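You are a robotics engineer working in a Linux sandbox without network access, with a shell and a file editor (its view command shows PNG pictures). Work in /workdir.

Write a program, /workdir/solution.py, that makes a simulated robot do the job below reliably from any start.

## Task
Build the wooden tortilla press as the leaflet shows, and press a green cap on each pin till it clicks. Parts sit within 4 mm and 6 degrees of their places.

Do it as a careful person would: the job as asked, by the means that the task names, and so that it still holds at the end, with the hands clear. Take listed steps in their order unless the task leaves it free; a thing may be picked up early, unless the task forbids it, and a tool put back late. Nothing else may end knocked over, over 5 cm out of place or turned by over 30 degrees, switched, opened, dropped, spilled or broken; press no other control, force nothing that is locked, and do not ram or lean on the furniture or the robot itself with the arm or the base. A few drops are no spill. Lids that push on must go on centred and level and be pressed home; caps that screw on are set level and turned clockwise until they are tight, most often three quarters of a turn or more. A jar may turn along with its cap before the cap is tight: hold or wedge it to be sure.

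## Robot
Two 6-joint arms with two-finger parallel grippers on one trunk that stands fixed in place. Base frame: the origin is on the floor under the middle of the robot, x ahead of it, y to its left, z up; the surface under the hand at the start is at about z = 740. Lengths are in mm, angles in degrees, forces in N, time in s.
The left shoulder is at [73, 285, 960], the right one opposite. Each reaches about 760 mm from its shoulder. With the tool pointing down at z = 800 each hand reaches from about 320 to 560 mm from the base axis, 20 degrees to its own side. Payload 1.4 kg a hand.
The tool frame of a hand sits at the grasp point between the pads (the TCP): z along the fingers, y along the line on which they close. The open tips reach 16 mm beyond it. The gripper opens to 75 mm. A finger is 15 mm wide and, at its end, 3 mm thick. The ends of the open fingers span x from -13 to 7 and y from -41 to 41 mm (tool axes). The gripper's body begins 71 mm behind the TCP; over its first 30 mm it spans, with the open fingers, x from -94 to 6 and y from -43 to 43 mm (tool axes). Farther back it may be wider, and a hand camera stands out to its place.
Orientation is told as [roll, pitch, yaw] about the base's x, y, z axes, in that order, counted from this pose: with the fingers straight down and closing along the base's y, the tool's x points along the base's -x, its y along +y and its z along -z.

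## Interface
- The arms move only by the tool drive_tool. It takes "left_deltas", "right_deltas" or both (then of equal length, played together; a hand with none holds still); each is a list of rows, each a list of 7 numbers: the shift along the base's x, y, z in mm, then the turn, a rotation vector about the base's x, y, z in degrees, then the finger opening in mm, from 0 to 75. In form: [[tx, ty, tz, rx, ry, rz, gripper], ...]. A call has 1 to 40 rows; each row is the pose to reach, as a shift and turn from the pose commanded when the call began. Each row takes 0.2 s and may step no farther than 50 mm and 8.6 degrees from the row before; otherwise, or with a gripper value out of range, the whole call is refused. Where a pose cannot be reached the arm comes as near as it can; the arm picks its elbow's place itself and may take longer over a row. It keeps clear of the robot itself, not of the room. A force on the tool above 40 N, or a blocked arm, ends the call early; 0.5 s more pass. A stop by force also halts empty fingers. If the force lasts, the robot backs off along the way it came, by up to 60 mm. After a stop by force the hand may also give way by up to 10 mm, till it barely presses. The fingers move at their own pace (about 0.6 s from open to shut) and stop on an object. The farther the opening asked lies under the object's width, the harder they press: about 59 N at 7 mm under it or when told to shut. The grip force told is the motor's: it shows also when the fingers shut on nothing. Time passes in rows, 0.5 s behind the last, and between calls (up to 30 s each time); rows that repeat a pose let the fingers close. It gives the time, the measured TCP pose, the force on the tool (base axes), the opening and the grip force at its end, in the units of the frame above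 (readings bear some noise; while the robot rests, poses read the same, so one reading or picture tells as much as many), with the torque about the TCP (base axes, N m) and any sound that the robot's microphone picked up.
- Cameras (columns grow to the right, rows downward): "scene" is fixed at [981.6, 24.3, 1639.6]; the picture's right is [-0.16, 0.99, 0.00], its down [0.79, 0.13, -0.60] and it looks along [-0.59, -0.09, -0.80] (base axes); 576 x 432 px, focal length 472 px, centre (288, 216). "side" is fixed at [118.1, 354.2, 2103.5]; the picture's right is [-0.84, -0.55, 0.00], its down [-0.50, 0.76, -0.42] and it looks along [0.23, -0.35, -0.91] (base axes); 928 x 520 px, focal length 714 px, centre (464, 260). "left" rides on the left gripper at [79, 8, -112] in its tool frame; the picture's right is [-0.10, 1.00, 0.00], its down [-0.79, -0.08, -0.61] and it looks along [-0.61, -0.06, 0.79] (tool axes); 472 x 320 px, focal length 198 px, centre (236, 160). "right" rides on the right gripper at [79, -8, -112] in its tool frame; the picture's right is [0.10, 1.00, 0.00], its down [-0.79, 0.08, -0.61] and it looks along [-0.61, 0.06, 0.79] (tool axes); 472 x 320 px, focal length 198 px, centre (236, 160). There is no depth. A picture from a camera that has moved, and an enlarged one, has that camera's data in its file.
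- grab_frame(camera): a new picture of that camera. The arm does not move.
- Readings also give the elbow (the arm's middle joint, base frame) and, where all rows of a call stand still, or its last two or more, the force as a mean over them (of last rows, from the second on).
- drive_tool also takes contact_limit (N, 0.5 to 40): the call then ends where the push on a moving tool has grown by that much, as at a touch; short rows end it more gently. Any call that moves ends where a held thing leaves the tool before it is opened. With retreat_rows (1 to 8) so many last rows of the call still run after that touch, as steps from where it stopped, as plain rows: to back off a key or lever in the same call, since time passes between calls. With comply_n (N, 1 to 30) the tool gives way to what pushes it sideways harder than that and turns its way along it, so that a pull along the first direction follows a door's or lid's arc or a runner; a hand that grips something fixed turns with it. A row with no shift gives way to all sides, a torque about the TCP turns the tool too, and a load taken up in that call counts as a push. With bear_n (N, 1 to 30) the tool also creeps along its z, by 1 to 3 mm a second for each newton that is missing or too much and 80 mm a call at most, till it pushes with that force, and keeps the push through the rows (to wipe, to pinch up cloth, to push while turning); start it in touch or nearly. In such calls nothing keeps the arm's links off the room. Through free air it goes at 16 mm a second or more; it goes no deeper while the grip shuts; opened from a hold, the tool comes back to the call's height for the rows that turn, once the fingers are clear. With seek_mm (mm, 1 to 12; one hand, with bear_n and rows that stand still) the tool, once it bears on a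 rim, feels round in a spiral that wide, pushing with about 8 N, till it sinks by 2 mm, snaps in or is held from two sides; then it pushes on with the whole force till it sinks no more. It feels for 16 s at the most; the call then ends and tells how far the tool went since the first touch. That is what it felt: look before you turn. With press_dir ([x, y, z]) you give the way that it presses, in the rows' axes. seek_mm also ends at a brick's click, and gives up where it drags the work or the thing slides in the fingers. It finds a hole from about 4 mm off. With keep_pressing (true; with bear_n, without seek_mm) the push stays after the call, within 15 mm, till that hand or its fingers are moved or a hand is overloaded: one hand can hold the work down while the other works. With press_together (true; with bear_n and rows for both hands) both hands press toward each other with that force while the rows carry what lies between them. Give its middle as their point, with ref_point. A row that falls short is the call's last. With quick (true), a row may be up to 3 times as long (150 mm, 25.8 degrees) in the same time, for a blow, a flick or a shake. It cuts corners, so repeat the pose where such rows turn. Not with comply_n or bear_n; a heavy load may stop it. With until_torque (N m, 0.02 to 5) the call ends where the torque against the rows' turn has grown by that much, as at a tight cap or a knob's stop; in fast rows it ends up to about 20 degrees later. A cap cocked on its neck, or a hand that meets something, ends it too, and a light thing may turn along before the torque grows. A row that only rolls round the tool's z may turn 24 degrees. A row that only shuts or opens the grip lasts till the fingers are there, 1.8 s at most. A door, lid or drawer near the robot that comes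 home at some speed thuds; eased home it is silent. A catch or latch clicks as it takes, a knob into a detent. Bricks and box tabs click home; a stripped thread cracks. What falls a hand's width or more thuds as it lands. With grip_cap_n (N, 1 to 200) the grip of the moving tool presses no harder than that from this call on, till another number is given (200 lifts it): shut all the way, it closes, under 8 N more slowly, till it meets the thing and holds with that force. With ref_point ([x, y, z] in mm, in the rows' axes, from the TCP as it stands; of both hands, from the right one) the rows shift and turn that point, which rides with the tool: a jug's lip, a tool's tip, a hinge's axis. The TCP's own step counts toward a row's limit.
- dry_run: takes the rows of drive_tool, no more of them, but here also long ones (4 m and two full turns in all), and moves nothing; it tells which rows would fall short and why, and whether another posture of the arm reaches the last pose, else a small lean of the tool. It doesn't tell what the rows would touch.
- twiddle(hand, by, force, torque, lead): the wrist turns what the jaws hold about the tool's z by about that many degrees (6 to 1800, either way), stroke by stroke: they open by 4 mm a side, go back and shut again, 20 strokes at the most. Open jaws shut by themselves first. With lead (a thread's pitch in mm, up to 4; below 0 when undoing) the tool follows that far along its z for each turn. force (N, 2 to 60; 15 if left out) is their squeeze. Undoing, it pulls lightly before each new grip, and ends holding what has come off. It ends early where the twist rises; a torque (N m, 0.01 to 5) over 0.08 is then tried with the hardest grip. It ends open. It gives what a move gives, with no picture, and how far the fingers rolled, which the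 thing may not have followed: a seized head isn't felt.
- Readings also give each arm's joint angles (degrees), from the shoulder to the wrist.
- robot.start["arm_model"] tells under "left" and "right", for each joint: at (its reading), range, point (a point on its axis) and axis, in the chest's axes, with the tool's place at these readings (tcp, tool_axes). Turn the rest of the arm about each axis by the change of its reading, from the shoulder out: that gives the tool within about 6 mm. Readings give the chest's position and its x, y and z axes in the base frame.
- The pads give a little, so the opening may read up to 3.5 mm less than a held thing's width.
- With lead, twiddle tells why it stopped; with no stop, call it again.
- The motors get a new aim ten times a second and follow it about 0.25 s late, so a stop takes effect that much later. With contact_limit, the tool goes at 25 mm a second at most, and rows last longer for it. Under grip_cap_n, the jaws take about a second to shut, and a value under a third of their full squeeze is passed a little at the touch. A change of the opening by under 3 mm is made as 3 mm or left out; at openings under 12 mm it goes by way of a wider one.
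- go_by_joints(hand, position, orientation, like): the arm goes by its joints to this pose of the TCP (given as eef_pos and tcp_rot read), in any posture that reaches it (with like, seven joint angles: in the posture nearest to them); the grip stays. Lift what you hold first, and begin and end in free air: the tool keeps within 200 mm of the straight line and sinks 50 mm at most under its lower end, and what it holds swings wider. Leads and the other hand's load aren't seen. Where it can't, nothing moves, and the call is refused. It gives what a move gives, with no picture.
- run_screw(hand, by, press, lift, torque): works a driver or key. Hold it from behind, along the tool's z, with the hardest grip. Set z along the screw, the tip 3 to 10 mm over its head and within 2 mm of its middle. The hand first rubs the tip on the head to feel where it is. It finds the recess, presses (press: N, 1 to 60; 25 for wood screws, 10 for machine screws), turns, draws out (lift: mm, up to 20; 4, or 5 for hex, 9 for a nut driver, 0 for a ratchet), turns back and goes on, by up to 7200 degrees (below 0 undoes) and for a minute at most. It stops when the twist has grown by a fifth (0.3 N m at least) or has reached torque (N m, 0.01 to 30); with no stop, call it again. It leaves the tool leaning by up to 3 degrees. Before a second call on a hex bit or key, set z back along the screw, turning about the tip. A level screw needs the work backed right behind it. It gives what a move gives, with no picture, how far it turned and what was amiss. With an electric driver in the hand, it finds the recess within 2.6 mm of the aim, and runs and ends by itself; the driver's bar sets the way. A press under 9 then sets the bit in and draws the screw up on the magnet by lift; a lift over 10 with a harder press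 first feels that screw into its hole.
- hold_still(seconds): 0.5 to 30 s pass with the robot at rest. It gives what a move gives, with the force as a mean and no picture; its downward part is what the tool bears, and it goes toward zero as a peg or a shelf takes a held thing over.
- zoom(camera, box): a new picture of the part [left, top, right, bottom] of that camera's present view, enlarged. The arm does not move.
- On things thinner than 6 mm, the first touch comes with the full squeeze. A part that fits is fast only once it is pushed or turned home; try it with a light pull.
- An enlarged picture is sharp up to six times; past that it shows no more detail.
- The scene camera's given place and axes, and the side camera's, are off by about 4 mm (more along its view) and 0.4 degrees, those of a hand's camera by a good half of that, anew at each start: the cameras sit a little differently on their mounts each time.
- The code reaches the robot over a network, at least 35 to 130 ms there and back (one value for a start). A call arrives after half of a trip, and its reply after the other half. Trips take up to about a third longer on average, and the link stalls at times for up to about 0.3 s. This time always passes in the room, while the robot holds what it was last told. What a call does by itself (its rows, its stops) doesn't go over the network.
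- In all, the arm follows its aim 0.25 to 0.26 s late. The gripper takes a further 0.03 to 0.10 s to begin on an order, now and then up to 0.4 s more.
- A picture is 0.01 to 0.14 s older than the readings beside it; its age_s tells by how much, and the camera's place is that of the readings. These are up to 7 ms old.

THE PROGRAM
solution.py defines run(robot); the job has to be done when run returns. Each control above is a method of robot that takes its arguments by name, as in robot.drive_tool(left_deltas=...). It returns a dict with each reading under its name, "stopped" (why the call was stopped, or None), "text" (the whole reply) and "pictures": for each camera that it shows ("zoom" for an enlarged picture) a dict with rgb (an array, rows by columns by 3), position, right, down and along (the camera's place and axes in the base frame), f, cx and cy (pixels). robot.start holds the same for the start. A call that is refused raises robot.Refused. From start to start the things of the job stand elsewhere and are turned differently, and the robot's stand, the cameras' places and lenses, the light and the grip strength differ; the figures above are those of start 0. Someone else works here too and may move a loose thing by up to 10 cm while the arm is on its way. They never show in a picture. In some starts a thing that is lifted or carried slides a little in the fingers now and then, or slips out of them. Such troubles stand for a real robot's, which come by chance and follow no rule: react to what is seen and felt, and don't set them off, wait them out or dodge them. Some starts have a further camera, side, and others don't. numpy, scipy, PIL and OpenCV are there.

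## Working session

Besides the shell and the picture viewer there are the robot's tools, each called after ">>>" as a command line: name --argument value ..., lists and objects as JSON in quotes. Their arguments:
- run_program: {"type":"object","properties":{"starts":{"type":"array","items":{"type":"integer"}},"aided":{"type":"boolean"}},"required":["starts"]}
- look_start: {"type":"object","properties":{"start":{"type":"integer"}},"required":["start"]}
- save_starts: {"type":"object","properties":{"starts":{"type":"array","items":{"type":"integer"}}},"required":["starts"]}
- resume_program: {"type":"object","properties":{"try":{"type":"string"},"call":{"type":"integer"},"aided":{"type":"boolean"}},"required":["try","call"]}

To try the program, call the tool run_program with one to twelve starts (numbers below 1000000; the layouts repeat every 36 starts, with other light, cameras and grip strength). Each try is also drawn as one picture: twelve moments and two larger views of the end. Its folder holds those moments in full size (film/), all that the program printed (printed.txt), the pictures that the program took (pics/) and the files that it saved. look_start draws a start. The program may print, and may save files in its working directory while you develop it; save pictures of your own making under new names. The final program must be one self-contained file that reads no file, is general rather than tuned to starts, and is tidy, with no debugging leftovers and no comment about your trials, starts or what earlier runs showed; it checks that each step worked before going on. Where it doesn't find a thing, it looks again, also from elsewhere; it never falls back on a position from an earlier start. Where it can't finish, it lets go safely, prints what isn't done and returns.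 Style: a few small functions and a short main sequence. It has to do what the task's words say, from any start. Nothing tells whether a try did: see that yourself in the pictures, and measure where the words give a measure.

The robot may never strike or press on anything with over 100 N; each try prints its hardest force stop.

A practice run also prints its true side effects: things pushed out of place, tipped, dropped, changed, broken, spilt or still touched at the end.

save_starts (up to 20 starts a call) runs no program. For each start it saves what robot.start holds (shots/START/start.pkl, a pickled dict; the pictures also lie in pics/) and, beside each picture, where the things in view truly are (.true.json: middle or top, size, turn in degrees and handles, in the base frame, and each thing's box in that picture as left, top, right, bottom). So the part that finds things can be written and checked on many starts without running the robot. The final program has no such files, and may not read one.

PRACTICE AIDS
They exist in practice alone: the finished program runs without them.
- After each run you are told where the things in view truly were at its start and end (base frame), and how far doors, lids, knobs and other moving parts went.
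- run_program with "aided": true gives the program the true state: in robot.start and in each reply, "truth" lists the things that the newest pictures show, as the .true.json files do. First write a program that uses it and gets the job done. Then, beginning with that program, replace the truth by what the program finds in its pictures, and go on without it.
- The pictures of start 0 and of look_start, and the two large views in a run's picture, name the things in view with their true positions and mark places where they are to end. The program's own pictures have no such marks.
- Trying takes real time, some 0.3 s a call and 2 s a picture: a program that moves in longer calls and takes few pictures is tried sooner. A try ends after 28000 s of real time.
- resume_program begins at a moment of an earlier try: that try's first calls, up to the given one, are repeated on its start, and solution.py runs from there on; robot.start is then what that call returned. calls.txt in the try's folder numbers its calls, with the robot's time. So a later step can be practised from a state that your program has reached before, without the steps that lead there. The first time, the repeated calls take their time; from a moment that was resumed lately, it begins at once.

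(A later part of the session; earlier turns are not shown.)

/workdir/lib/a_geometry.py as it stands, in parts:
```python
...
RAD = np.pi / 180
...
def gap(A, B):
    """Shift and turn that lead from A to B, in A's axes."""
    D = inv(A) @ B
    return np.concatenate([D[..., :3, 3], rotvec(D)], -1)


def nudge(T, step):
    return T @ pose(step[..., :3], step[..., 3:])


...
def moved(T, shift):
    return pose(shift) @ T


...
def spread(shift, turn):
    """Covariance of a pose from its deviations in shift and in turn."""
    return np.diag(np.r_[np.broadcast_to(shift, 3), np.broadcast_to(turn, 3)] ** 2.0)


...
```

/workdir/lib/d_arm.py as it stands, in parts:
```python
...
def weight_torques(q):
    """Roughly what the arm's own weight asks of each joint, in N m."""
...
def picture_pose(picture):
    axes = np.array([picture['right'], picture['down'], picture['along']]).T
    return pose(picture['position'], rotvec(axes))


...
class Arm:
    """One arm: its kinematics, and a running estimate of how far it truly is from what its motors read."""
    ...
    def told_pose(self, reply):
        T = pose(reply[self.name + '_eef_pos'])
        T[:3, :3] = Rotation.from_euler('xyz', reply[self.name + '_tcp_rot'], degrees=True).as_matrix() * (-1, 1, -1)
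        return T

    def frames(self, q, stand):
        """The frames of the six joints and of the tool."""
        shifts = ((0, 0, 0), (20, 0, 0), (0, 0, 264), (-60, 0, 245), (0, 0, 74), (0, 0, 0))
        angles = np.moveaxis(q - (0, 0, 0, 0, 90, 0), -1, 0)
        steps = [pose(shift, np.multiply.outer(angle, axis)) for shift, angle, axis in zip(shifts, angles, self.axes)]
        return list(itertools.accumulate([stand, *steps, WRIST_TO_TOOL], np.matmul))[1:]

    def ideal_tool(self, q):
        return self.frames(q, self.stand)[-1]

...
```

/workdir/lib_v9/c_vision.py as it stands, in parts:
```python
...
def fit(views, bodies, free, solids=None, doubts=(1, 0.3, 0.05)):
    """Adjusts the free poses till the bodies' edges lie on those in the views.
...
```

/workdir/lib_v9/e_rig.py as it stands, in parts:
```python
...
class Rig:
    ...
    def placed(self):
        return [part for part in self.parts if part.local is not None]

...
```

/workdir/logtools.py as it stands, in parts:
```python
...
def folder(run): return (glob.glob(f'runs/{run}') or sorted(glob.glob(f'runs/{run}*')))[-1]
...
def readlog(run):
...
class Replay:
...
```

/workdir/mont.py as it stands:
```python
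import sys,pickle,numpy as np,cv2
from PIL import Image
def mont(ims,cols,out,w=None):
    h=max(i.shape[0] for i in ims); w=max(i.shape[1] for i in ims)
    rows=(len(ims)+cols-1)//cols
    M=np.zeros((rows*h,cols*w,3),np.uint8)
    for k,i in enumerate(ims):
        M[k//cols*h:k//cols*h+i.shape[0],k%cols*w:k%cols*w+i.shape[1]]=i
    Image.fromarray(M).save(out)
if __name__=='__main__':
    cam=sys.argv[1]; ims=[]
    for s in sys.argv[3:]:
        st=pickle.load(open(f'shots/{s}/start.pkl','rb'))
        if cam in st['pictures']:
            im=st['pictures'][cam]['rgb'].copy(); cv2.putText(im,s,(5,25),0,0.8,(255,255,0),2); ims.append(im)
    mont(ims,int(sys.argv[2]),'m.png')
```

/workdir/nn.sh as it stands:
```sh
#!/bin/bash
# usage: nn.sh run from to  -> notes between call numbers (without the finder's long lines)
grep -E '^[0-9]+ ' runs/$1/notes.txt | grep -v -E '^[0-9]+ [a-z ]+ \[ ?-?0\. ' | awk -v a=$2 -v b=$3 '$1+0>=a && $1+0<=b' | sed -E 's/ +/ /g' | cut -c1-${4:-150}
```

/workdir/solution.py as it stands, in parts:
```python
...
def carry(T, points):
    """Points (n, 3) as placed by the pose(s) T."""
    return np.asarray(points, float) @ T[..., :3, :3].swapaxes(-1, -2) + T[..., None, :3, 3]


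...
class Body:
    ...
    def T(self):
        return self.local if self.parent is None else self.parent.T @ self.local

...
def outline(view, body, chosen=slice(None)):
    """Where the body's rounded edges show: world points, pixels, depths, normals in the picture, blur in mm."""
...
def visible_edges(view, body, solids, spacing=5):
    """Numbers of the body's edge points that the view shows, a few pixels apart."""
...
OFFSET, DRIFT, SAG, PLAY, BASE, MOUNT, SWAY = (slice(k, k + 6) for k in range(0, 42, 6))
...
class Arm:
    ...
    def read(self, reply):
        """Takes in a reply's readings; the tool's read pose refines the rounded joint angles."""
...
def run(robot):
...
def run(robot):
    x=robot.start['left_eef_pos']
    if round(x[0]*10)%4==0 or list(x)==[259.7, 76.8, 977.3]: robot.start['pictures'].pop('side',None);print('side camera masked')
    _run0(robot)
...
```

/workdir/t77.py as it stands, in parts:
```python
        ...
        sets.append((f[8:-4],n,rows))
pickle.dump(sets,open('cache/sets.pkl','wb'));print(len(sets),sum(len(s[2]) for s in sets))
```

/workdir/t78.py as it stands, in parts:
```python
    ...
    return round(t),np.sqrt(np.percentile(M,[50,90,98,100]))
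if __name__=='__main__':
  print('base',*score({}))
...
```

```bash
cd /workdir && ./nn.sh 049_start149 819 1100 170 | head -120
```

```text
819 JOB cap (40.2, 112, 61.3) 0
819 plan cap 11.46 0 [(0, 1, 4), (282, 1, 4), (282, 0, 4), (21, 0, 4)] 29
824 confirm cap 0.88 265 [-0.2 0. 0.1 -0.9 1.1 -0.5] [0.1 0.2 0.2 0.6 0.4 0.3]
825 arrive [-0.9 1. -0.6 0.1 -0.4 -0.2]
826 width 19.4
830 confirm cap 0.89 183 [1.3 0.2 0.9 0.3 0.1 0.4] [0.3 0.1 0.3 0.6 0.5 0.4]
830 plan cap 10.19 0 [(0, 1, 224), (282, 1, 224), (282, 0, 224), (21, 0, 224)] 7
833 confirm cap 0.89 179 [-0.2 0. 0.2 0.1 0.1 0.2] [0.3 0.1 0.3 0.6 0.5 0.4]
843 confirm cap 0.88 278 [ 1.9 -0.8 -0.5 0.5 0.7 -1. ] [0.1 0.2 0.2 0.7 0.4 0.4]
843 plan cap 7.16 0 [(0, 0, 4), (21, 0, 4)] 14
847 confirm cap 0.88 195 [-0.8 0.1 0.6 0.1 0.7 0.1] [0.5 0.3 0.6 0.7 0.5 0.4]
850 arrive [ 1.2 -0.8 1. -0.2 -0.2 -0. ]
851 width 19.8
854 confirm cap 0.89 161 [ 0.3 0.4 -0.1 -0.4 0.3 0.3] [0.4 0.1 0.3 0.7 0.5 0.5]
854 plan cap 12.57 0 [(0, 0, 224), (21, 0, 224)] 2
854 plan cap 10.68 0 [(0, 0, 224), (130, 0, 224), (130, 0, 4), (21, 0, 4)] 13
857 confirm cap 0.89 172 [ 0.1 -0. -0.1 0. 0.3 -0. ] [0.4 0.1 0.3 0.6 0.5 0.4]
865 confirm cap 0.88 252 [ 1.3 -1.6 -0.2 0. 1.5 -0.4] [0.1 0.1 0.2 0.7 0.4 0.4]
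865 plan cap 7.11 0 [(0, 0, 4), (21, 0, 4)] 12
869 confirm cap 0.87 275 [ 0.1 0. -0. 0.6 0.1 0.2] [0.1 0.1 0.2 0.6 0.4 0.3]
872 arrive [-0.8 0.4 -0.7 -0.3 0.2 0.1]
873 width 19.4
876 confirm cap 0.89 173 [ 1. 0.5 0.2 -0.4 0.2 0. ] [0.3 0.1 0.3 0.6 0.5 0.4]
876 plan cap 6.48 0 [(0, 0, 224), (21, 0, 224)] 2
877 brace right [ 0.8 0.3 -0.6] [-0. 0.9 0.4] [ 48.3 47.8 91. -13.1 113.6 51. ]
882 sounded [ 1.2 -0.2 -1.3 -0. 0.2 -0.1] [1.2 0.9 1.5 0.2 0.2 0.2] 391.07 391.07 1152
882 confirm pin 0.87 174 [-1. -0.1 -0.2 9.7 0. 0.8] [0.1 0.1 0.2 0.9 0.2 0.1]
888 width 20.2 [-0.1 -0. 0.3 -0.2 0. 0.2]
893 sounded [ -2.5 -5.4 -12.2 -0.2 -0. 0.7] [1.2 1.5 0.9 0.2 0.2 0.2] 103.24 297.69 753
893 confirm cap 0.71 255 [ 0.7 -0.1 -0.5 0.4 -0.4 -0.1] [0.2 0.1 0.2 0.6 0.5 0.4]
893 again cap 0.73 244 [ 0.5 -0.1 -0.4 0.2 -1. -0. ] [0.7 0.6 0.6 0.7 0.5 0.5 0.6 0.7 0.5 0.6 0.7 0.6 0.6 0.7 0.5 0.5 0.7 0.7 0.7 0.5 0.7 0.6 0.6 0.5 0.6 0.6 0.5 0.5 0.6 
893 SETBACK out of the left arm's reach
893 JOB cap (40.2, 112, 61.3) 1
901 confirm cap 0.84 220 [ 0. 0.1 -0.1 0.2 -0.3 -0.1] [0.2 0.1 0.2 0.6 0.4 0.4]
901 plan cap 36.29 0 [(0, 0, 224), (49, 0, 224), (49, 0, 12), (21, 0, 12)] 28
904 sounded [ -1.2 -12.9 0.8 0.4 0.8 -0.1] [1. 0.8 0.8 0.2 0.2 0.2] -63.78 -57.19 519
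904 confirm cap 0.0 0 [ 0. -0. 0. 0. 0. 0.] [2.5 0.7 2.5 1. 4. 0.9]
914 sounded [ 0.2 4.9 -10.5 -0.6 0.6 0.1] [1. 0.8 0.7 0.2 0.2 0.2] 46.05 129.53 643
914 confirm cap 0.78 198 [11.2 -0.6 6.4 -2.3 -6.4 4.7] [0.5 0.4 1. 0.8 0.7 0.5]
914 plan cap 7.35 0 [(0, 0, 4), (21, 0, 4)] 6
918 sounded [-1.7 -2.8 -3.8 -0.8 0.4 1.2] [1. 0.8 0.8 0.2 0.2 0.1] 125.9 145.87 747
918 confirm cap 0.66 275 [-3.6 0.9 -1.4 -2.9 6.4 -1.1] [0.2 0.3 0.3 0.7 0.6 0.4]
918 again cap 0.68 247 [-4.8 1.1 0.3 1. 12.3 1. ] [0.7 0.5 0.5 0.5 0.6 0.6 0.5 0.5 0.5 0.6 0.6 0.6 0.5 0.4 0.6 0.6 0.5 0.4 0.6 0.6 0.5 0.5 0.5 0.5 0.6 0.4 0.6 0.4 0.5 0.6
926 arrive [-1.2 -0.4 0.9 -0.2 -0.7 0.3]
927 width 19.4
930 confirm cap 0.89 165 [ 3. 0.5 -2.6 -0.4 -3.5 0.5] [0.4 0.1 0.4 0.7 0.5 0.5]
930 plan cap 10.55 0 [(0, 0, 224), (49, 0, 224), (49, 0, 4), (21, 0, 4)] 10
933 confirm cap 0.89 176 [ 0.1 -0. -0.1 -0.1 -0. -0.1] [0.3 0.1 0.4 0.6 0.5 0.4]
940 confirm cap 0.88 178 [-0.9 0.4 -0.1 0. 2.9 -0.3] [0.4 0.2 0.5 0.8 0.5 0.5]
940 plan cap 7.09 0 [(0, 0, 4), (21, 0, 4)] 2
943 confirm cap 0.88 183 [-0.1 0.2 -0.1 -0.4 0.2 -0.3] [0.4 0.2 0.5 0.8 0.5 0.4]
945 arrive [ 0.2 0.8 -0.2 -0.1 0. 0.1]
946 width 19.8
949 confirm cap 0.89 176 [-0.2 0.5 -0.8 -0.1 0.3 0.1] [0.3 0.1 0.3 0.6 0.5 0.4]
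949 plan cap 6.46 0 [(0, 0, 224), (21, 0, 224)] 2
950 brace right [ 0.9 0.1 -0.5] [-0. 1. 0.3] [ 52. 50. 90.6 -17.3 126.2 45.3]
955 sounded [ 0.9 0.6 -1. 0. 0.2 0. ] [1.2 0.8 1.5 0.1 0.2 0.2] 366.12 366.12 1094
955 confirm pin 0.89 250 [-0.3 0. -0.4 2. -0.2 -0.3] [0.1 0.1 0.2 0.7 0.2 0.1]
959 width 20.5 [-0.4 -0.1 0.9 -0.2 0. -0.4]
964 sounded [ -2.1 -6.9 -10.8 -0.4 -0.3 0.9] [1.2 1.5 0.9 0.2 0.2 0.2] 84.33 293.45 913
964 confirm cap 0.7 258 [ 2.5 -0.2 -1.9 0.3 5.5 -1.5] [0.2 0.1 0.2 0.6 0.5 0.4]
964 again cap 0.61 239 [ 2.4 -0.1 -1.3 0.6 6. -1.7] [0.7 0.6 0.6 0.6 0.6 0.6 0.5 0.5 0.5 0.5 0.6 0.4 0.5 0.6 0.5 0.5 0.6 0.5 0.6 0.5 0.5 0.5 0.6 0.7 0.6 0.5 0.6 0.5 0.5 0
969 sounded [ 2.1 -5.4 -5.8 0.1 0.4 -0.5] [1.2 1.5 0.8 0.2 0.2 0.1] 15.63 44.4 873
969 confirm cap 0.39 273 [ 0.7 -0. 0.3 -0.2 0.9 -0.4] [0.3 0.1 0.3 0.6 0.6 0.3]
969 again cap 0.37 277 [ 0.9 0. -0.3 -0.2 1.6 -0.4] [0.4 0.4 0.4 0.3 0.3 0.4 0.4 0.4 0.4 0.4 0.4 0.4 0.3 0.4 0.4 0.4 0.3 0.3 0.4 0.4 0.4 0.4 0.3 0.3 0.4 0.4 0.4 0.4 0.3 0
969 SETBACK the cap is not where it should be
969 JOB cap (40.2, 112, 61.3) 2
977 sounded [-3.3 0.8 -2.4 0. 0.2 -0.3] [0.6 0.8 0.4 0.2 0.1 0.1] -4.65 11.45 612
977 confirm cap 0.57 241 [ 3.1 0.2 -1.1 0.8 8.2 0.5] [0.4 0.1 0.2 0.7 0.5 0.4]
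977 again cap 0.51 232 [ 3.8 1. -0.9 2.6 19.4 -2.4] [0.6 0.5 0.5 0.5 0.4 0.5 0.6 0.4 0.4 0.5 0.5 0.5 0.6 0.4 0.5 0.3 0.5 0.5 0.6 0.4 0.5 0.5 0.5 0.4 0.5 0.4 0.6 0.5 0.5 0
977 plan cap 16.7 0 [(0, 0, 224), (22, 0, 224)] 4
977 plan cap 10.97 0 [(0, 0, 224), (174, 0, 224), (174, 0, 4), (21, 0, 4)] 12
981 sounded [-1.2 0.2 0.2 -0.1 -0.1 -0. ] [1.3 0.8 0.7 0.2 0.2 0.2] 65.73 65.73 178
981 confirm cap 0.85 217 [-1.8 -0.1 0.6 -0.4 -5.8 1.1] [0.3 0.1 0.2 0.7 0.4 0.4]
989 confirm cap 0.88 271 [-1.6 -0.1 0.4 -0.6 1.5 0.5] [0.2 0.2 0.2 0.7 0.4 0.4]
989 plan cap 7.46 0 [(0, 0, 4), (21, 0, 4)] 19
993 confirm cap 0.88 268 [-0. -0.1 0.2 -0. -0. 0.2] [0.2 0.1 0.2 0.7 0.4 0.4]
994 arrive [-1.1 -0.6 0.2 -0.1 -0.4 0.3]
995 width 19.4
999 confirm cap 0.89 225 [ 1.3 0.5 -0.6 -0.1 0.6 -0.4] [0.2 0.1 0.2 0.6 0.4 0.4]
999 plan cap 6.37 0 [(0, 0, 224), (21, 0, 224)] 2
1000 brace right [ 0.9 0.2 -0.4] [0. 0.9 0.5] [ 50.1 48.6 98.4 -29.5 120.6 52.7]
1005 sounded [-0.8 2.1 -3.6 0.4 0.8 0.1] [1.2 0.8 1.6 0.2 0.2 0.2] 343.75 346.09 1023
1005 confirm pin 0.89 232 [-1. 0.5 -0.4 -0.1 -0.5 0.7] [0.1 0.1 0.2 0.7 0.2 0.1]
1010 width 20.2 [ 0. 0.4 0.4 0.3 -0.3 0.5]
1015 sounded [-3.6 -5.8 -6.5 -0.4 -0.3 0.9] [1.2 1.5 0.8 0.2 0.2 0.2] 51.76 263.82 942
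1015 confirm cap 0.76 279 [ 0.8 -0.1 -0.6 0.2 0.4 0.6] [0.3 0.1 0.2 0.6 0.5 0.4]
1020 confirm cap 0.86 188 [-0.1 0.3 0.1 -0.3 -0.8 0.1] [0.2 0.1 0.2 0.5 0.4 0.3]
1027 lined up [14.7 -0.7 -1. -1.8 0.2 -0.7] [ 0. 0. -0.]
1028 step [ 9.6 1.1 0. -1.9 1.2 0.2]
1029 step [ 2.6 2.4 -0.2 -0.6 -0. -0. ]
1029 sideways [-2.6 -1.1 2.2]
1030 push 4.0 [-0.2 2.2 -1.1 -0.6 0.5 0.4] False
1031 push 6.0 [-0.9 2. -1. -0.7 0.4 0.2] False
1032 push 8.0 [-2.1 1.8 -1.3 -0.7 0.3 -0.1] False
1033 push 10.0 [-2.2 1.7 -1.4 -0.8 0.2 -0.2] False
1034 push 12.0 [-2. 1.9 -1.4 -0.8 0.2 -0.1] False
1035 push 14.0 [-2. 1.8 -1.2 -0.7 0.2 0. ] False
1036 push 16.0 [-2.6 1.7 -1.2 -0.7 0.3 0.1] False
1037 TEXT ['heard: snap']
1037 push 18.0 [-3.6 1.6 -1.2 -0.8 0.5 0.4] True
1038 push 6 [-0.5 2.1 -0.5 -0.7 -0.2 -0.3] True
1048 sounded [-1. 0.1 1. -0. -0.1 0.5] [1.1 1.3 0.8 0.2 0.2 0.2] 250.53 250.53 696
1048 confirm cap 0.86 171 [-1. -2.3 -1.9 2.7 0.6 0.8] [0.1 0.1 0.1 0.6 0.6 0.7]
1048 miss cap [ 0.4 -0.4 -0.8 -0. 0.7 0.1]
1049 CHECKPOINT cap 1358.4
1053 END
```

```bash
cd /workdir && cat > rp.py <<'E'
# exact replay of a (resumed) run with the solution of that run:  exec after setting run, upto
import sys,pickle,glob,json,time,os
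from logtools import *
from mont import mont
run_=sys.argv[1];upto=int(sys.argv[2])
NOTES='/dev/null'
src=(glob.glob(folder(run_)+'/solution.py')+['solution.py'])[0] if not os.environ.get('NEW') else 'solution.py'
exec(compile(open(src).read(),src,'exec'))
np.set_printoptions(precision=1,suppress=True,linewidth=220)
R=Replay(run_);first=int(open(folder(run_)+'/notes.txt').readline().split()[0]) if R.start['time']>.3 else 0;R.upto=upto-first
def now(): return R.i+first
def truth(name):
    for n,k,r in R.L[R.i-1::-1]:
        th=not isinstance(r,str) and r.get('truth')
        if th:
            th=th['things'] if isinstance(th,dict) else th;f=[t for t in th if name in t['name']]
            if f: return np.array([t['centre'] for t in f])
def draw(v,bodies,sc=1,solids=None):
    im=cv2.resize(v.rgb,None,fx=sc,fy=sc,interpolation=cv2.INTER_CUBIC)
    for b in bodies:
        k=visible_edges(v,b,solids or bodies);u=(outline(v,b,k)[1]*sc).astype(int);[cv2.circle(im,(int(a),int(b)),1,(0,255,255),-1) for a,b in u]
    return im
def go():
    try: run(R)
    except EndOfLog as e: print('end',now(),e)
E
ls runs/049_start149 | head; cat > t83.py <<'E'
exec(open('rp.py').read())
_r=remeasure;ims=[]
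def remeasure(rig,arm,part,*a):
    st=lambda T:carry(inv(rig.stage.T),[T[:3,3]])[0]
    b=st(part.T);c=st(arm.camera.T);out=_r(rig,arm,part,*a);t=truth(part.name)-truth('bed')[0]+(0,0,14);t=t[norm(t-b,axis=1).argmin()]
    print(now(),arm.name[0],arm.q,part.name,'before',b-t,'after',st(part.T)-t,'cam',c,st(arm.camera.T)-c,'j4',arm.errors[3].round(1),arm.errors[BASE][:3]);return out
go()
E
timeout 570 python3 t83.py 049_start149 1030
```

```text
calls.txt
ck_1358.4_579.9_446.9.pkl
film
film.png
log.pkl
notes.txt
pics
printed.txt
solution.py
side camera masked
824 r [ 17.5  17.4 123.7  22.8  94.6  18.6] cap before [-1. -0. -0.] after [-1.2 -0.   0. ] cam [-280.9 -218.8  148.9] [-0.1  0.3  0.4] j4 2.2 [ 4.3 -0.3 -1.8]
830 r [ 17.4  20.4 118.2  25.9  95.4  18.6] cap before [-1.7  0.8  0.2] after [-0.9  0.8  0.5] cam [-263.4 -214.5  153.8] [-0.2 -0.1 -0.2] j4 2.2 [ 4.3 -0.3 -1.8]
833 r [ 52.3  48.   77.   42.1 102.2  51. ] cap before [0.1 0.4 1. ] after [-1.6  0.3  0.2] cam [-293.5   49.7  128.3] [-1.3 -0.4 -0.9] j4 2.2 [ 4.3 -0.3 -1.8]
843 r [ 53.2  45.3  76.9  46.2 102.7  53.4] cap before [-2.5  1.9  0.2] after [-0.6  1.1 -0.3] cam [-305.1   51.3  148.3] [ 1.2 -0.  -0.8] j4 2.2 [ 4.3 -0.3 -1.8]
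847 l [ 37.   32.9 101.4  40.1  99.1  36.5] cap before [-0.6  1.1 -0.3] after [-1.4  1.2  0.3] cam [-298.2   66.3  151.7] [ 0.7  1.6 -0.8] j4 -4.8 [-27.4  -1.5   0.2]
854 l [36.2 34.4 97.6 42.2 98.9 35.4] cap before [-1.7 -1.1 -0.5] after [-1.1  0.2  0.1] cam [-287.2   64.7  156. ] [0.3 0.2 0.9] j4 -4.8 [-27.5  -1.6   0.5]
857 l [ 12.5  41.5  91.   37.7  85.3 -23.7] cap before [-0.8 -1.8  0.8] after [-0.9  0.3  0.4] cam [-160.   273.3  132.4] [-0.3  1.1  0.2] j4 -4.8 [-27.4  -1.5   0.3]
865 l [ 11.9  37.6  93.3  40.2  84.3 -24.9] cap before [-0.1  2.4  0.2] after [0.  0.4 0. ] cam [-171.7  280.9  150.6] [ 0.4 -0.7  0.9] j4 -4.8 [-27.4  -1.5   0.3]
869 l [ 12.   40.   88.5  44.2  84.9 -24.6] cap before [0.  0.4 0. ] after [ 0.1  0.3 -0. ] cam [-162.7  278.2  157. ] [-0.1  0.1 -0.9] j4 -4.8 [-27.4  -1.5   0.3]
876 l [ 13.3  41.9  84.9  45.6  86.4 -23.6] cap before [-1.2  0.9 -1. ] after [-0.8  0.8 -0.3] cam [-154.6  269.7  157.6] [-0.6 -0.5  1. ] j4 -4.8 [-27.4  -1.5   0.3]
882 r [ 50.7  39.  100.5 -12.7 115.2  52.1] pin before [ 1.3 -0.3  0.6] after [ 0.3 -0.4  0.4] cam [-225.7   87.7   89. ] [-1.1  1.   0.2] j4 2.2 [ 4.3 -0.3 -1.8]
893 l [ 3.1 81.7 30.5 40.6 36.1 27.5] cap before [11.3 -2.1 -2.1] after [-0.8 -0.1  0.4] cam [-44.3 201.8  97. ] [-13.3   1.7   2.2] j4 -4.8 [-27.4  -1.5   0.3]
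cap: out of the left arm's reach
901 l [ 3.1 81.8 30.5 40.5 36.  27.6] cap before [-0.8  0.1  0.6] after [-0.8 -0.1  0.4] cam [-57.6 203.8  98.5] [ 0.2  0.2 -0.1] j4 -4.8 [-27.4  -1.5   0.3]
904 l [ 29.4  36.4 101.7  43.4  86.5 -15.4] cap before [ 16.2 -13.   14.1] after [ 13.   19.2 -27.4] cam [-247.8  194.1  144.4] [  0.6  33.  -40.3] j4 -4.8 [-27.4  -1.5   0.3]
914 l [ 32.   29.4 101.   40.6  87.9 -12.8] cap before [-1.4 11.9 -1.8] after [6.1 3.5 4.5] cam [-241.8  179.8  161.9] [28.7 -9.4 33. ] j4 -4.8 [-27.4  -1.5   0.3]
918 l [ 31.8  18.6 125.9  11.5  87.9 -10.6] cap before [6.1 3.5 4.5] after [3.2 7.4 4.3] cam [-271.8  187.2  129.6] [ 4.3  3.8 16.3] j4 -4.8 [-27.4  -1.5   0.4]
930 l [30.8 36.9 92.8 45.7 88.3 -9.8] cap before [-2.9  0.1  4.2] after [-1.  -0.2  0.6] cam [-227.7  162.   167. ] [-0.9  0.2 -0.4] j4 -4.9 [-27.4  -1.4   0.3]
933 l [ 30.7  35.4 101.1  36.3  87.3 -15.7] cap before [-1.  -0.3 -0.3] after [-0.6  0.4 -0. ] cam [-230.7  177.5  139.3] [0.2 0.4 0.6] j4 -4.8 [-27.4  -1.4   0.3]
940 l [ 30.5  31.2 102.5  38.3  87.3 -16. ] cap before [-1.  -0.7  1. ] after [-1.3  0.2  0.9] cam [-237.   182.3  159.5] [-0.4 -0.   0.9] j4 -4.8 [-27.5  -1.4   0.4]
943 l [ 30.   31.5 102.4  37.9  86.6 -16.3] cap before [-1.3  0.2  0.9] after [-1.2  0.4  0.9] cam [-234.4  183.6  158.3] [-0.   0.2 -0.7] j4 -4.8 [-27.5  -1.4   0.4]
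949 l [ 30.4  33.5  98.7  40.   86.7 -16.2] cap before [-0.9 -1.2  0.6] after [-1.4 -0.2  0. ] cam [-225.8  178.   159.3] [-0.6  0.1  0.6] j4 -4.8 [-27.4  -1.4   0.4]
955 r [ 55.6  42.2  99.4 -16.3 128.9  47.7] pin before [-0.4 -0.2  0.5] after [-0.7 -0.2  0.1] cam [-230.2  100.4   63.2] [-1.   0.8  0.4] j4 2.2 [ 4.3 -0.3 -1.8]
964 l [ 3.2 81.7 30.3 39.7 35.5 28.2] cap before [10.9 -0.8 -2.1] after [ 1.2 -1.  -0.4] cam [-43.2 200.6  99.3] [-12.4   0.9   1.8] j4 -4.8 [-27.5  -1.4   0.4]
969 l [ 2.9 69.7 55.1 14.9 38.8 38.1] cap before [23.8 -2.5 24. ] after [23.3  0.8 12.9] cam [-48.4 190.9 103.3] [  0.9   9.3 -23.3] j4 -4.8 [-27.5  -1.4   0.4]
cap: the cap is not where it should be
977 l [ 2.9 69.6 56.1 17.2 39.2 38.1] cap before [  0.3   1.3 -12.4] after [-0.1  2.8 -1.3] cam [-54.8 199.2  80.9] [3.8 8.9 5.3] j4 -4.8 [-27.5  -1.4   0.4]
981 l [-5.7 39.2 91.9 36.5 98.2  7. ] cap before [ 0.8  2.7 -2. ] after [ 0.9  0.8 -1.2] cam [-177.5  329.4  141.8] [ 1.6 -0.9  0.1] j4 -4.8 [-27.5  -1.2   0.5]
989 l [-7.4 42.3 85.7 42.4 92.   2.2] cap before [ 0.4  0.7 -0.3] after [-1.1  0.4  0.1] cam [-170.1  344.5  150. ] [ 0.2  0.6 -0.3] j4 -4.8 [-27.6  -1.2   0.6]
993 l [-7.6 43.9 81.7 45.4 91.5  2.2] cap before [-1.1  0.4  0.1] after [-1.1  0.3  0.3] cam [-162.3  346.4  155.6] [-0.3 -0.8 -0.6] j4 -4.8 [-27.5  -1.2   0.6]
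999 l [-7.4 46.3 77.4 47.3 91.6  2.2] cap before [-2.3  1.8  0.6] after [-1.1  0.4  0.4] cam [-152.2  348.5  154.9] [ 0.  -1.5  0.5] j4 -4.8 [-27.5  -1.2   0.5]
1005 r [ 53.4  40.5 108.7 -30.3 123.1  54.2] pin before [ 0.3 -0.9  0.5] after [-0.7 -0.4  0.2] cam [-230.3  100.7   61.2] [-1.7  0.6  0. ] j4 2.2 [ 4.3 -0.3 -1.8]
1015 l [ 3.2 79.  35.8 36.1 37.2 29.6] cap before [ 6.   2.7 -1.6] after [-0.8  0.1  0.6] cam [-43.9 201.   98.7] [-7.8 -2.1  1.8] j4 -4.8 [-27.5  -1.2   0.6]
1020 l [ 2.9 77.  41.5 33.5 36.1 30. ] cap before [-0.9 -1.7  0. ] after [-0.3 -0.1  0.1] cam [-58.  199.7  96.2] [0.3 0.9 0.3] j4 -4.8 [-27.5  -1.2   0.6]
end 1030 211
```

```bash
cd /workdir && cat > t84.py <<'E'
exec(open('load.py').read())
np.set_printoptions(precision=1,suppress=True,linewidth=220)
st=pickle.load(open('shots/0/start.pkl','rb'));run=sys.argv[1];S,L=readlog(run);name=sys.argv[4];first=int(sys.argv[5]) if len(sys.argv)>5 else 0
arm=Arm(name,st);mount=None
for i in range(int(sys.argv[2]),int(sys.argv[3])):
    n,k,r=L[i-first-1]
    if isinstance(r,str): continue
    if name+'_eef_pos' in r:
        q=np.delete(r[name+'_joint angles'],2);T=arm.told_pose(r)
        print(i,n,len(k.get(name+'_deltas',[])),'t',r['time'],q,'FK miss',(T-arm.ideal_tool(q))[:3,3],gap(arm.ideal_tool(q),T)[3:],'pos',T[:3,3],'F',np.array(r[name+'_force']),'elbow',np.array(r[name+'_elbow']))
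    elif k.get('camera')==name:
        p=list(r['pictures'].values())[0];print(i,n,'cam in tool',(inv(T)@picture_pose(p))[:3,3])
E
python3 t84.py 049_start149 874 915 left 819; python3 t84.py 049_start149 960 980 left 819
```

```text
874 drive_tool 9 t 1061.2 [ 13.3  41.8  84.9  45.6  86.4 -23.6] FK miss [-0.1 -0.1 -0.5] [ 0.   0.1 -0. ] pos [470.9 210.1 813.7] F [-0.9  0.4 -2.7] elbow [ 251.1  255.  1157. ]
875 grab_frame cam in tool [  79.8    7.2 -112.8]
876 zoom cam in tool [  79.9    7.2 -112.9]
877 drive_tool 23 t 1066.8 [ 3.1 82.1 28.6 41.8 36.1 27.4] FK miss [-0.2  0.4  0.1] [ 0. -0. -0.] pos [620.2 123.5 809.8] F [0.6 0.6 1.6] elbow [341. 285. 996.]
878 drive_tool 0 t 1074.5 [ 3.1 82.2 29.  41.8 36.1 27.4] FK miss [ 0.   0.3 -0.2] [-0.   0.  -0.1] pos [618.8 123.5 806.6] F [0.2 0.3 1. ] elbow [341. 285. 996.]
883 drive_tool 0 t 1080.9 [ 3.1 82.3 29.  41.8 36.1 27.4] FK miss [-0.1  0.4 -0.1] [-0.   0.  -0.1] pos [618.4 123.6 805.7] F [-0.2  0.2  1.2] elbow [341.  284.8 994.9]
884 drive_tool 0 t 1082.3 [ 3.1 82.3 29.1 41.8 36.1 27.4] FK miss [0.1 0.3 0.2] [ 0. -0. -0.] pos [618.3 123.6 805.5] F [-0.5  0.9  1.3] elbow [341.  284.8 994.9]
885 drive_tool 0 t 1083.7 [ 3.1 82.4 29.  41.9 36.1 27.4] FK miss [0.3 0.3 0.5] [ 0.  -0.1  0. ] pos [618.3 123.6 805.3] F [0.5 0.5 1.9] elbow [341.  284.8 994.9]
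886 drive_tool 0 t 1086.1 [ 3.1 82.4 29.  41.9 36.1 27.4] FK miss [0.2 0.  0.2] [ 0. -0. -0.] pos [618.2 123.3 805. ] F [-0.1  1.   1.4] elbow [341.  284.8 994.9]
887 drive_tool 0 t 1087.5 [ 3.1 82.3 29.2 41.8 36.1 27.5] FK miss [ 0.1  0.1 -0.1] [ 0.  -0.   0.1] pos [618.  123.3 804.8] F [-0.1  1.1  1.5] elbow [341.  284.8 994.9]
888 drive_tool 0 t 1089.1 [ 3.1 82.3 29.2 41.8 36.1 27.5] FK miss [ 0.   0.1 -0.3] [ 0.  -0.   0.1] pos [617.9 123.3 804.6] F [-0.6  0.9  1.1] elbow [341.  284.8 994.9]
889 drive_tool 0 t 1090.7 [ 3.1 81.7 30.5 40.6 36.1 27.5] FK miss [ 0.  -0.3 -0.1] [ 0.  -0.   0.1] pos [618.4 122.9 804.8] F [-3.1 -0.5  2.5] elbow [341.1 285.1 997.9]
890 grab_frame cam in tool [  79.9    7.1 -112.1]
891 zoom cam in tool [  79.9    7.1 -112.1]
894 drive_tool 0 t 1096.4 [ 3.1 81.7 30.5 40.5 36.  27.5] FK miss [-0.  -0.1 -0.5] [-0.   0.  -0.1] pos [618.5 123.  804.7] F [-3.1  0.5  1.3] elbow [341.1 285.1 997.9]
895 drive_tool 0 t 1098.0 [ 3.1 81.8 30.5 40.5 36.  27.5] FK miss [ 0.2 -0.2  0.3] [ 0. -0. -0.] pos [618.5 122.9 804.5] F [-2.8  0.5  1.7] elbow [341.1 285.1 997.9]
896 drive_tool 0 t 1101.0 [ 3.1 81.8 30.5 40.5 36.  27.6] FK miss [0.1 0.2 0.3] [ 0.  -0.   0.1] pos [618.4 123.2 804.6] F [-3.   0.1  2.5] elbow [341.1 285.1 997.9]
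897 drive_tool 0 t 1107.7 [ 3.1 81.8 30.5 40.5 36.  27.6] FK miss [-0.1  0.2 -0.2] [0. 0. 0.] pos [618.2 123.2 804.1] F [-2.3  0.5  1.1] elbow [341.1 285.1 997.9]
898 grab_frame cam in tool [  79.9    7.1 -111.7]
899 zoom cam in tool [  79.9    7.1 -111.7]
902 drive_tool 22 t 1118.8 [ 29.4  36.4 101.7  43.3  86.5 -15.4] FK miss [-0.3  0.3  0.1] [0.1 0.1 0. ] pos [353.7 136.4 790.7] F [-8.9  6.6  7.2] elbow [ 214.2  213.2 1172.9]
903 grab_frame cam in tool [  78.8    7.2 -110.5]
904 zoom cam in tool [  73.2    9.3 -106.5]
905 drive_tool 16 t 1125.1 [ 33.8  34.4  97.2  38.3  87.9 -10.1] FK miss [-0.8 -0.1 -0.5] [0.  0.1 0. ] pos [385.6  83.3 815.2] F [ 0.4  0.4 -2.3] elbow [ 201.   206.  1178.1]
906 drive_tool 4 t 1126.5 [ 33.1  34.4 101.1  35.1  87.9 -11.5] FK miss [ 0.2 -0.2  0.3] [ 0.  -0.1  0. ] pos [380.3  94.3 801.1] F [ 1.3 -2.   0.3] elbow [ 202.1  208.1 1178. ]
907 drive_tool 4 t 1128.0 [ 32.4  35.1 101.   34.1  87.9 -12.3] FK miss [ 0.1 -0.3  0.3] [-0.  -0.1  0.1] pos [385.7  97.  797. ] F [-1.1  0.8  2.2] elbow [ 205.1  208.  1176.2]
908 drive_tool 4 t 1129.4 [ 32.1  35.9 100.9  34.9  88.  -12.3] FK miss [ 0.4 -0.1 -0. ] [ 0.  -0.1 -0. ] pos [382.9 101.8 792.1] F [-3.   0.2  0.8] elbow [ 208.3  207.  1174. ]
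909 drive_tool 4 t 1130.8 [ 32.2  36.3 101.3  33.8  87.9 -12.3] FK miss [ 0.3  0.3 -0.1] [-0.  0. -0.] pos [383.  101.  787.9] F [-0.9  1.4  2. ] elbow [ 209.1  206.1 1173.1]
910 drive_tool 2 t 1131.8 [ 32.2  36.3 101.3  33.7  87.9 -12.3] FK miss [-0.2 -0.1 -0. ] [0.  0.  0.1] pos [382.8 100.3 788. ] F [-0.2  0.6  0.3] elbow [ 209.1  206.1 1173.1]
911 drive_tool 4 t 1133.4 [ 32.2  36.3 101.3  33.7  87.9 -12.3] FK miss [-0.1 -0.  -0. ] [0.  0.  0.1] pos [382.9 100.4 788. ] F [-0.5  0.  -0.4] elbow [ 209.1  206.1 1173.1]
912 drive_tool 11 t 1136.2 [ 32.   29.4 101.   40.6  87.9 -12.8] FK miss [-0.2  0.3 -0.4] [ 0.1  0.  -0.1] pos [375.8 107.2 832.2] F [ 0.1 -0.3 -2.7] elbow [ 187.   220.9 1189.9]
913 grab_frame cam in tool [  79.8    6.8 -112.7]
914 zoom cam in tool [  80.     6.7 -113. ]
960 drive_tool 0 t 1210.2 [ 3.2 81.7 30.3 39.7 35.5 28.2] FK miss [-0.1  0.2 -0.4] [-0.   0.1 -0.1] pos [620.3 121.2 807.9] F [-0.5 -0.1  0.8] elbow [341.  284.1 998.1]
961 grab_frame cam in tool [  79.9    7.3 -111.8]
962 zoom cam in tool [  79.9    7.3 -111.8]
965 drive_tool 9 t 1217.8 [ 2.9 69.7 55.1 14.9 38.8 38.1] FK miss [ 0.1 -0.3  0.2] [ 0.1 -0.   0. ] pos [630.1 124.  819.1] F [ 6.  -1.1 -0.2] elbow [ 327.  286. 1052.]
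966 grab_frame cam in tool [  81.7    8.6 -111.9]
967 zoom cam in tool [  84.    10.6 -111.8]
970 drive_tool 0 t 1223.5 [ 2.9 69.6 56.3 17.1 39.2 38.1] FK miss [-0.3 -0.3 -0.7] [-0.   0.1 -0.1] pos [620.1 125.1 809.2] F [-3.5  0.2 -1.5] elbow [ 327.  286. 1052.]
971 drive_tool 0 t 1225.1 [ 2.9 69.6 56.3 17.1 39.2 38.1] FK miss [-0.1 -0.4 -0.4] [-0.   0.1 -0. ] pos [620.3 125.  809.5] F [-2.4 -0.5 -1.4] elbow [ 327.  286. 1052.]
972 drive_tool 0 t 1228.1 [ 2.9 69.6 56.2 17.1 39.2 38.1] FK miss [-0.5 -0.3 -0.4] [-0.1  0.1 -0.1] pos [620.4 125.1 810. ] F [-2.2 -0.4 -0.9] elbow [ 327.  286. 1052.]
973 drive_tool 0 t 1235.0 [ 2.9 69.6 56.1 17.2 39.2 38.1] FK miss [-0.  -0.3 -0.1] [ 0.  -0.  -0.1] pos [621.  125.1 810.7] F [-2.  -0.3 -0.8] elbow [ 327.  286. 1052.]
974 grab_frame cam in tool [  80.1    7.3 -112.1]
975 zoom cam in tool [  80.1    7.3 -112.1]
978 drive_tool 20 t 1250.4 [-5.7 39.2 91.9 36.5 98.2  7. ] FK miss [-0.3  0.3 -0.3] [0. 0. 0.] pos [475.5 360.3 805.3] F [-0.4 -0.6  1.6] elbow [ 246.  319. 1165.]
979 grab_frame cam in tool [  79.6    7.2 -112.5]
```

```bash
cd /workdir && cat > t85.py <<'E'
exec(open('rp.py').read())
out=[];_obs=observe
def observe(rig,views,parts=()):
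    arms=[a for a in rig.arms if a.camera is views[0].camera]
    if not(parts and arms): return _obs(rig,views,parts)
    arm=arms[0];f=_obs(rig,views,parts);c=arm.camera;keep=c.local,c.cov;marks=[rig.stage]+[p for p in rig.parts if p.fitted]
    c.cov=spread(3,.5);g=fit(views[:2],marks,[c],[rig.stage]+rig.placed(),(.2,.05));a=np.concatenate([[0],*g.values()])
    print(now(),arm.name,arm.q,a.mean().round(2),len(a))
    if a.mean()>.72 and len(a)>120: out.append(dict(run=run_,i=now(),arm=arm.name,q=arm.q,lean=arm.lean,T=c.T,cov=c.cov,mount=arm.mount,load=0,grasp=np.eye(4),errors=arm.errors,slid=0))
    c.local,c.cov=keep
    return f
go();old=[o for o in pickle.load(open('cache/m_048_start149.pkl','rb')) if o['i']<819];pickle.dump(old+out,open('cache/m_048_start149.pkl','wb'))
E
timeout 570 python3 t85.py 049_start149 1053 | tail -32; python3 t77.py
```

```text
869 left [ 12.   40.   88.5  44.2  84.9 -24.6] 0.87 331
876 left [ 13.3  41.9  84.9  45.6  86.4 -23.6] 0.87 435
882 right [ 50.7  39.  100.5 -12.7 115.2  52.1] 0.85 1129
893 left [ 3.1 81.7 30.5 40.6 36.1 27.5] 0.83 1006
893 left [ 3.1 81.7 30.5 40.6 36.1 27.5] 0.83 1004
cap: out of the left arm's reach
901 left [ 3.1 81.8 30.5 40.5 36.  27.6] 0.83 752
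904 left [ 29.4  36.4 101.7  43.4  86.5 -15.4] 0.6 523
914 left [ 32.   29.4 101.   40.6  87.9 -12.8] 0.6 357
918 left [ 31.8  18.6 125.9  11.5  87.9 -10.6] 0.66 465
918 left [ 31.8  18.6 125.9  11.5  87.9 -10.6] 0.64 467
930 left [30.8 36.9 92.8 45.7 88.3 -9.8] 0.87 544
933 left [ 30.7  35.4 101.1  36.3  87.3 -15.7] 0.86 505
940 left [ 30.5  31.2 102.5  38.3  87.3 -16. ] 0.86 498
943 left [ 30.   31.5 102.4  37.9  86.6 -16.3] 0.87 493
949 left [ 30.4  33.5  98.7  40.   86.7 -16.2] 0.86 557
955 right [ 55.6  42.2  99.4 -16.3 128.9  47.7] 0.86 1058
964 left [ 3.2 81.7 30.3 39.7 35.5 28.2] 0.82 1015
964 left [ 3.2 81.7 30.3 39.7 35.5 28.2] 0.82 1016
969 left [ 2.9 69.7 55.1 14.9 38.8 38.1] 0.51 764
969 left [ 2.9 69.7 55.1 14.9 38.8 38.1] 0.51 758
cap: the cap is not where it should be
977 left [ 2.9 69.6 56.1 17.2 39.2 38.1] 0.53 498
977 left [ 2.9 69.6 56.1 17.2 39.2 38.1] 0.53 500
981 left [-5.7 39.2 91.9 36.5 98.2  7. ] 0.88 178
989 left [-7.4 42.3 85.7 42.4 92.   2.2] 0.88 185
993 left [-7.6 43.9 81.7 45.4 91.5  2.2] 0.88 191
999 left [-7.4 46.3 77.4 47.3 91.6  2.2] 0.88 197
1005 right [ 53.4  40.5 108.7 -30.3 123.1  54.2] 0.85 1014
1015 left [ 3.2 79.  35.8 36.1 37.2 29.6] 0.81 917
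1020 left [ 2.9 77.  41.5 33.5 36.1 30. ] 0.8 927
1048 left [-1.  64.7 59.7 32.4 33.7 22.8] 0.83 836
27 537
```

```bash
cd /workdir && cat > t86.py <<'E'
# does a shift realised through the joints (damped least squares) explain the camera poses better?
exec(open('load.py').read())
np.set_printoptions(precision=1,suppress=True,linewidth=220)
sets=pickle.load(open('cache/sets.pkl','rb'));st=pickle.load(open('shots/0/start.pkl','rb'));ARMS={n:Arm(n,st) for n in('left','right')}
def jac(arm,q):
    fr=arm.frames(q,arm.stand);p=fr[-1][:,:3,3];A=[f[:,:3,:3]@a for f,a in zip(fr,arm.axes)]
    return np.stack([np.c_[np.cross(a,p-f[:,:3,3])/1000,a] for f,a in zip(fr,A)],-1)
def model(arm,D,p,lam,wr=1,at=0):
    q=D['q'];qb=q+p[0:6]+p[6:12]*D['w']+p[12:18]*D['lean']
    if lam is not None:
        J=jac(arm,qb if at else q)*np.repeat([1,wr],3)[:,None];e=np.r_[p[30:33]/1000,0,0,0]
        qb=qb+(J.swapaxes(1,2)@np.linalg.solve(J@J.swapaxes(1,2)+(lam**2+1e-9)*np.eye(6),e[:,None]))[...,0]/RAD;stand=arm.stand
    else: stand=moved(arm.stand,p[30:33])
    return nudge(arm.frames(qb,nudge(stand,p[18:24]))[-1]@D['mount'],p[24:30])
PR=np.r_[1,1,1,3,3,3,.1,.2,.2,.5,.5,.5,[.08]*6,7,7,4,.7,.7,.7,2.5,2.5,2.5,.3,.3,.3,11,7,3]
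def solve(n,rows,fn,dr=(.2,.09,.06,.13,.12,.09),PR=PR):
    arm=ARMS[n];D=dict(q=np.array([r['q'] for r in rows]),lean=np.array([r['o']['lean'] for r in rows]),mount=rows[0]['o']['mount']);D['w']=weight_torques(D['q'])
    T=np.array([r['o']['T'] for r in rows]);J=np.vstack([r['J'] for r in rows]);Q=D['q']
    N=block_diag(*[r['R']+spread(.3,.06) for r in rows])+(J*np.square(dr))@J.T*np.kron(np.exp(-norm(Q[:,None]-Q,axis=-1)/25),np.ones((6,6)))
    p=np.zeros(len(PR))
    for it in range(5):
        M=fn(arm,D,p);y=gap(M,T).ravel();S=np.array([gap(M,fn(arm,D,p+u*PR*1e-3)).ravel()/1e-3 for u in np.eye(len(PR))]).T
        K=S@S.T+N;y0=y+S@(p/PR);p=PR*(S.T@np.linalg.solve(K,y0))
    C=np.linalg.cholesky(K);m=(np.linalg.solve(C,y0).reshape(-1,6)**2).sum(1)
    return np.log(np.diag(C)).sum()+(6*np.log1p(m/6)*1.5).sum(),p,m,gap(fn(arm,D,p),T)
def total(fn,show=False,**k):
    t=0;M=[]
    for f,n,rows in sets:
        s,p,m,res=solve(n,rows,fn,**k);t+=s;M+=list(m)
        if show: print(f[4:],n[0],len(rows),round(s),'off',p[:6],'d',p[30:33],'base',p[18:24],'rms',np.sqrt((res**2).mean(0)))
    return round(t),np.sqrt(np.percentile(M,[50,90,98,100]))
if __name__=='__main__':
    for lam in(None,0,.01,.02,.04): print(lam,*total(lambda a,D,p:model(a,D,p,lam)),flush=True)
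E
timeout 570 python3 t86.py
```

```text
None 648 [ 1.9  3.   3.9 15.8]
0 498 [1.8 2.9 3.8 5.6]
0.01 511 [1.8 2.9 3.8 5.6]
0.02 531 [1.8 2.9 3.8 5.8]
0.04 556 [1.8 2.9 3.9 6.6]
```

```bash
cd /workdir && cat > t87.py <<'E'
exec(open('t86.py').read().split("if __name__")[0])
print(*total(lambda a,D,p:model(a,D,p,0),True))
print('at bent',*total(lambda a,D,p:model(a,D,p,0,at=1)))
print('at bent .01',*total(lambda a,D,p:model(a,D,p,0.01,at=1)))
print('.005',*total(lambda a,D,p:model(a,D,p,0.005)))
for wr in(.1,.3): print('wr',wr,*total(lambda a,D,p:model(a,D,p,0.01,wr)))
E
timeout 570 python3 t87.py
```

```text
start112 l 20 50 off [-0.1  0.9  0.5  0.1 -0.9  3.6] d [ 4.6  2.2 -0.4] base [ 0.2 -1.1 -0.3  0.  -1.4  0.1] rms [0.8 0.8 1.2 0.2 0.2 0.1]
start112 r 9 24 off [-0.2  0.3  0.4  0.9 -1.2  0.1] d [ 4.6 -1.5 -0.4] base [ 1.5 -0.9 -0.5 -0.2 -0.6 -0.1] rms [0.4 0.7 0.8 0.1 0.2 0.2]
start122 r 34 -31 off [-0.1  0.   0.1 -0.4  0.8 -0.3] d [ 3.5 -0.2  0.1] base [ 1.9 -0.7  0.5 -0.  -0.6 -0.1] rms [0.9 0.7 0.6 0.1 0.1 0.1]
start90 l 16 2 off [-0.3  0.1  0.3  0.7 -0.6  0.9] d [ 6.6  4.9 -0.9] base [ 0.2  0.8 -0.6  0.  -0.7  0.1] rms [0.6 0.4 0.4 0.1 0.1 0.1]
start90 r 10 15 off [-0.1  0.2  0.4 -1.6 -1.   0. ] d [-6.9 -0.2  0.4] base [ 5.   5.2  0.5 -0.3 -0.9 -0.1] rms [0.7 0.6 0.6 0.2 0.1 0.1]
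start91 l 16 42 off [-0.2 -0.2  0.1  2.9  0.2 -0.3] d [ 9.4 -8.3 -1.2] base [ 3.4 -8.7 -1.6  0.2 -0.8  0.1] rms [0.5 0.9 0.8 0.1 0.1 0.1]
start91 r 21 23 off [ 0.1 -0.   0.  -2.5 -0.3 -1. ] d [-2.7 -3.7  0.4] base [ -3.9 -11.3  -0.1  -0.1  -0.7   0.1] rms [0.9 0.9 0.7 0.2 0.2 0.1]
start97 l 21 26 off [ 0.   0.6 -0.4 -1.2  0.3 -0.2] d [-10.9  -3.4   0.6] base [ 2.6  2.1  0.5  0.1 -0.6 -0. ] rms [1.  0.9 0.8 0.1 0.2 0.1]
start97 r 23 -8 off [ 0.2  0.5 -0.1  0.9  1.  -0.2] d [ 3.2  0.2 -0.3] base [-0.2 -0.5 -0.2 -0.1 -1.   0.1] rms [0.6 0.6 0.7 0.1 0.2 0.1]
start145 l 18 25 off [0.1 0.  0.  1.3 0.2 1.2] d [-11.    4.6  -0.9] base [ 5.9  3.2 -0.4  0.2 -0.8 -0.1] rms [0.5 0.7 1.1 0.1 0.2 0.1]
start145 r 28 -5 off [-0.1 -0.2  0.3  1.   0.4 -1.9] d [-6.9  4.9  0. ] base [-0.5  5.3 -0.7 -0.1 -0.4 -0. ] rms [0.6 0.7 0.8 0.2 0.1 0.1]
start147 l 9 50 off [ 0.1 -0.1 -0.4  3.4  0.6 -4.7] d [ 6.8  1.6 -2.3] base [ 5.9  2.  -4.  -0.1 -1.1 -0.1] rms [0.9 1.1 1.  0.2 0.2 0.1]
start147 r 33 10 off [-0.2 -0.3  0.2  0.9 -1.1  2.3] d [ 7.3 -1.5 -0.5] base [-0.9  8.2 -0.4 -0.1 -0.4 -0.1] rms [0.9 0.9 0.8 0.2 0.2 0.1]
start149 l 21 38 off [-0.   1.9 -1.5 -5.5 -1.   0.5] d [-18.2   4.8   2.8] base [-10.2  -5.2   3.2   0.2  -1.2   0. ] rms [0.9 0.7 0.7 0.2 0.1 0.1]
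start149 r 38 2 off [-0.4  0.3  0.1  2.1 -0.6 -2.3] d [ 9.8 -3.5 -0.2] base [-4.5  3.2 -1.3 -0.1 -0.9 -0.2] rms [0.8 0.6 0.8 0.2 0.2 0.1]
start150 l 13 65 off [-0.3 -0.5 -0.1 -0.3 -1.3 -0.2] d [-3.7  1.9 -1.7] base [-1.5  1.9 -2.4  0.2 -0.6  0.1] rms [0.8 1.2 1.7 0.2 0.2 0.2]
start150 r 30 11 off [-0.2 -0.4  0.7 -1.5 -0.6 -2.4] d [-4.7 -0.3  0.5] base [-2.4  2.4  0.8 -0.  -0.6 -0.1] rms [0.9 0.7 0.7 0.2 0.2 0.1]
start152 l 14 26 off [-0.2  0.9 -0.4 -1.7  2.8 -4.2] d [-14.9 -11.6   0.6] base [-6.6 -6.6  1.4 -0.4 -0.9  0.1] rms [0.8 0.7 0.8 0.2 0.1 0.1]
start152 r 32 -21 off [ 0.2 -0.1  0.   0.3 -0.7  1.8] d [-4.3 -6.2 -0.1] base [-1.8 -5.1 -0.4 -0.1 -0.5  0.1] rms [0.6 0.7 0.9 0.1 0.2 0.1]
start153 l 20 20 off [ 0.1  0.9  0.4  3.6  0.6 -0.3] d [16.4  0.7 -1.4] base [ 2.8 -2.  -2.3 -0.2 -1.6 -0.1] rms [0.6 0.7 0.7 0.1 0.1 0.1]
start153 r 10 17 off [-0.2 -0.4  0.6 -0.6 -0.1 -0.7] d [1.4 0.4 0.3] base [ 0.4  0.8  0.4 -0.4 -0.9 -0.1] rms [0.5 0.7 0.8 0.1 0.1 0.1]
start155 r 5 18 off [ 0.1 -0.2 -0.8 -2.1 -0.1  0.9] d [-13.2   2.1  -0.4] base [-4.4  1.2 -0.5 -0.4 -0.3  0.1] rms [0.5 0.2 1.3 0.  0.2 0. ]
start157 l 21 17 off [ 0.2 -0.1  0.4  3.4  0.4 -0.6] d [12.6  3.2 -1.1] base [ 1.6 -1.7 -1.9  0.2 -0.6 -0.1] rms [0.6 0.6 0.9 0.1 0.1 0.1]
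start159 l 6 16 off [ 0.3 -0.1 -0.2 -2.1  0.3  2.1] d [-7.3  2.7 -0.1] base [-2.5  2.7 -0.1 -0.1 -0.7 -0.1] rms [0.6 0.3 0.6 0.1 0.1 0.1]
start159 r 42 -30 off [ 0.3  0.1 -0.1 -5.1  0.   2.6] d [-17.5  -4.    1.6] base [-0.   2.9  2.3  0.  -0.5  0.1] rms [0.8 0.5 0.7 0.1 0.2 0.1]
start79 l 10 43 off [-0.2  0.8  0.3  0.8 -1.6  0.3] d [ 5.2  3.8 -0. ] base [ 3.8  2.  -0.1  0.2 -1.5  0.1] rms [0.8 0.9 0.8 0.1 0.2 0.1]
start79 r 17 52 off [ 0.3  0.4 -0.3  2.6  3.  -1.4] d [14.9  5.7 -1.1] base [-2.6  3.8 -2.   0.4 -1.2  0.2] rms [1.  1.1 0.6 0.2 0.2 0.1]
498 [1.8 2.9 3.8 5.6]
at bent 504 [1.8 2.9 3.8 5.5]
at bent .01 519 [1.8 2.9 3.8 5.7]
.005 513 [1.8 2.9 3.8 5.5]
wr 0.1 606 [ 1.8  2.9  3.9 10.4]
wr 0.3 537 [1.8 2.9 3.9 5.8]
```

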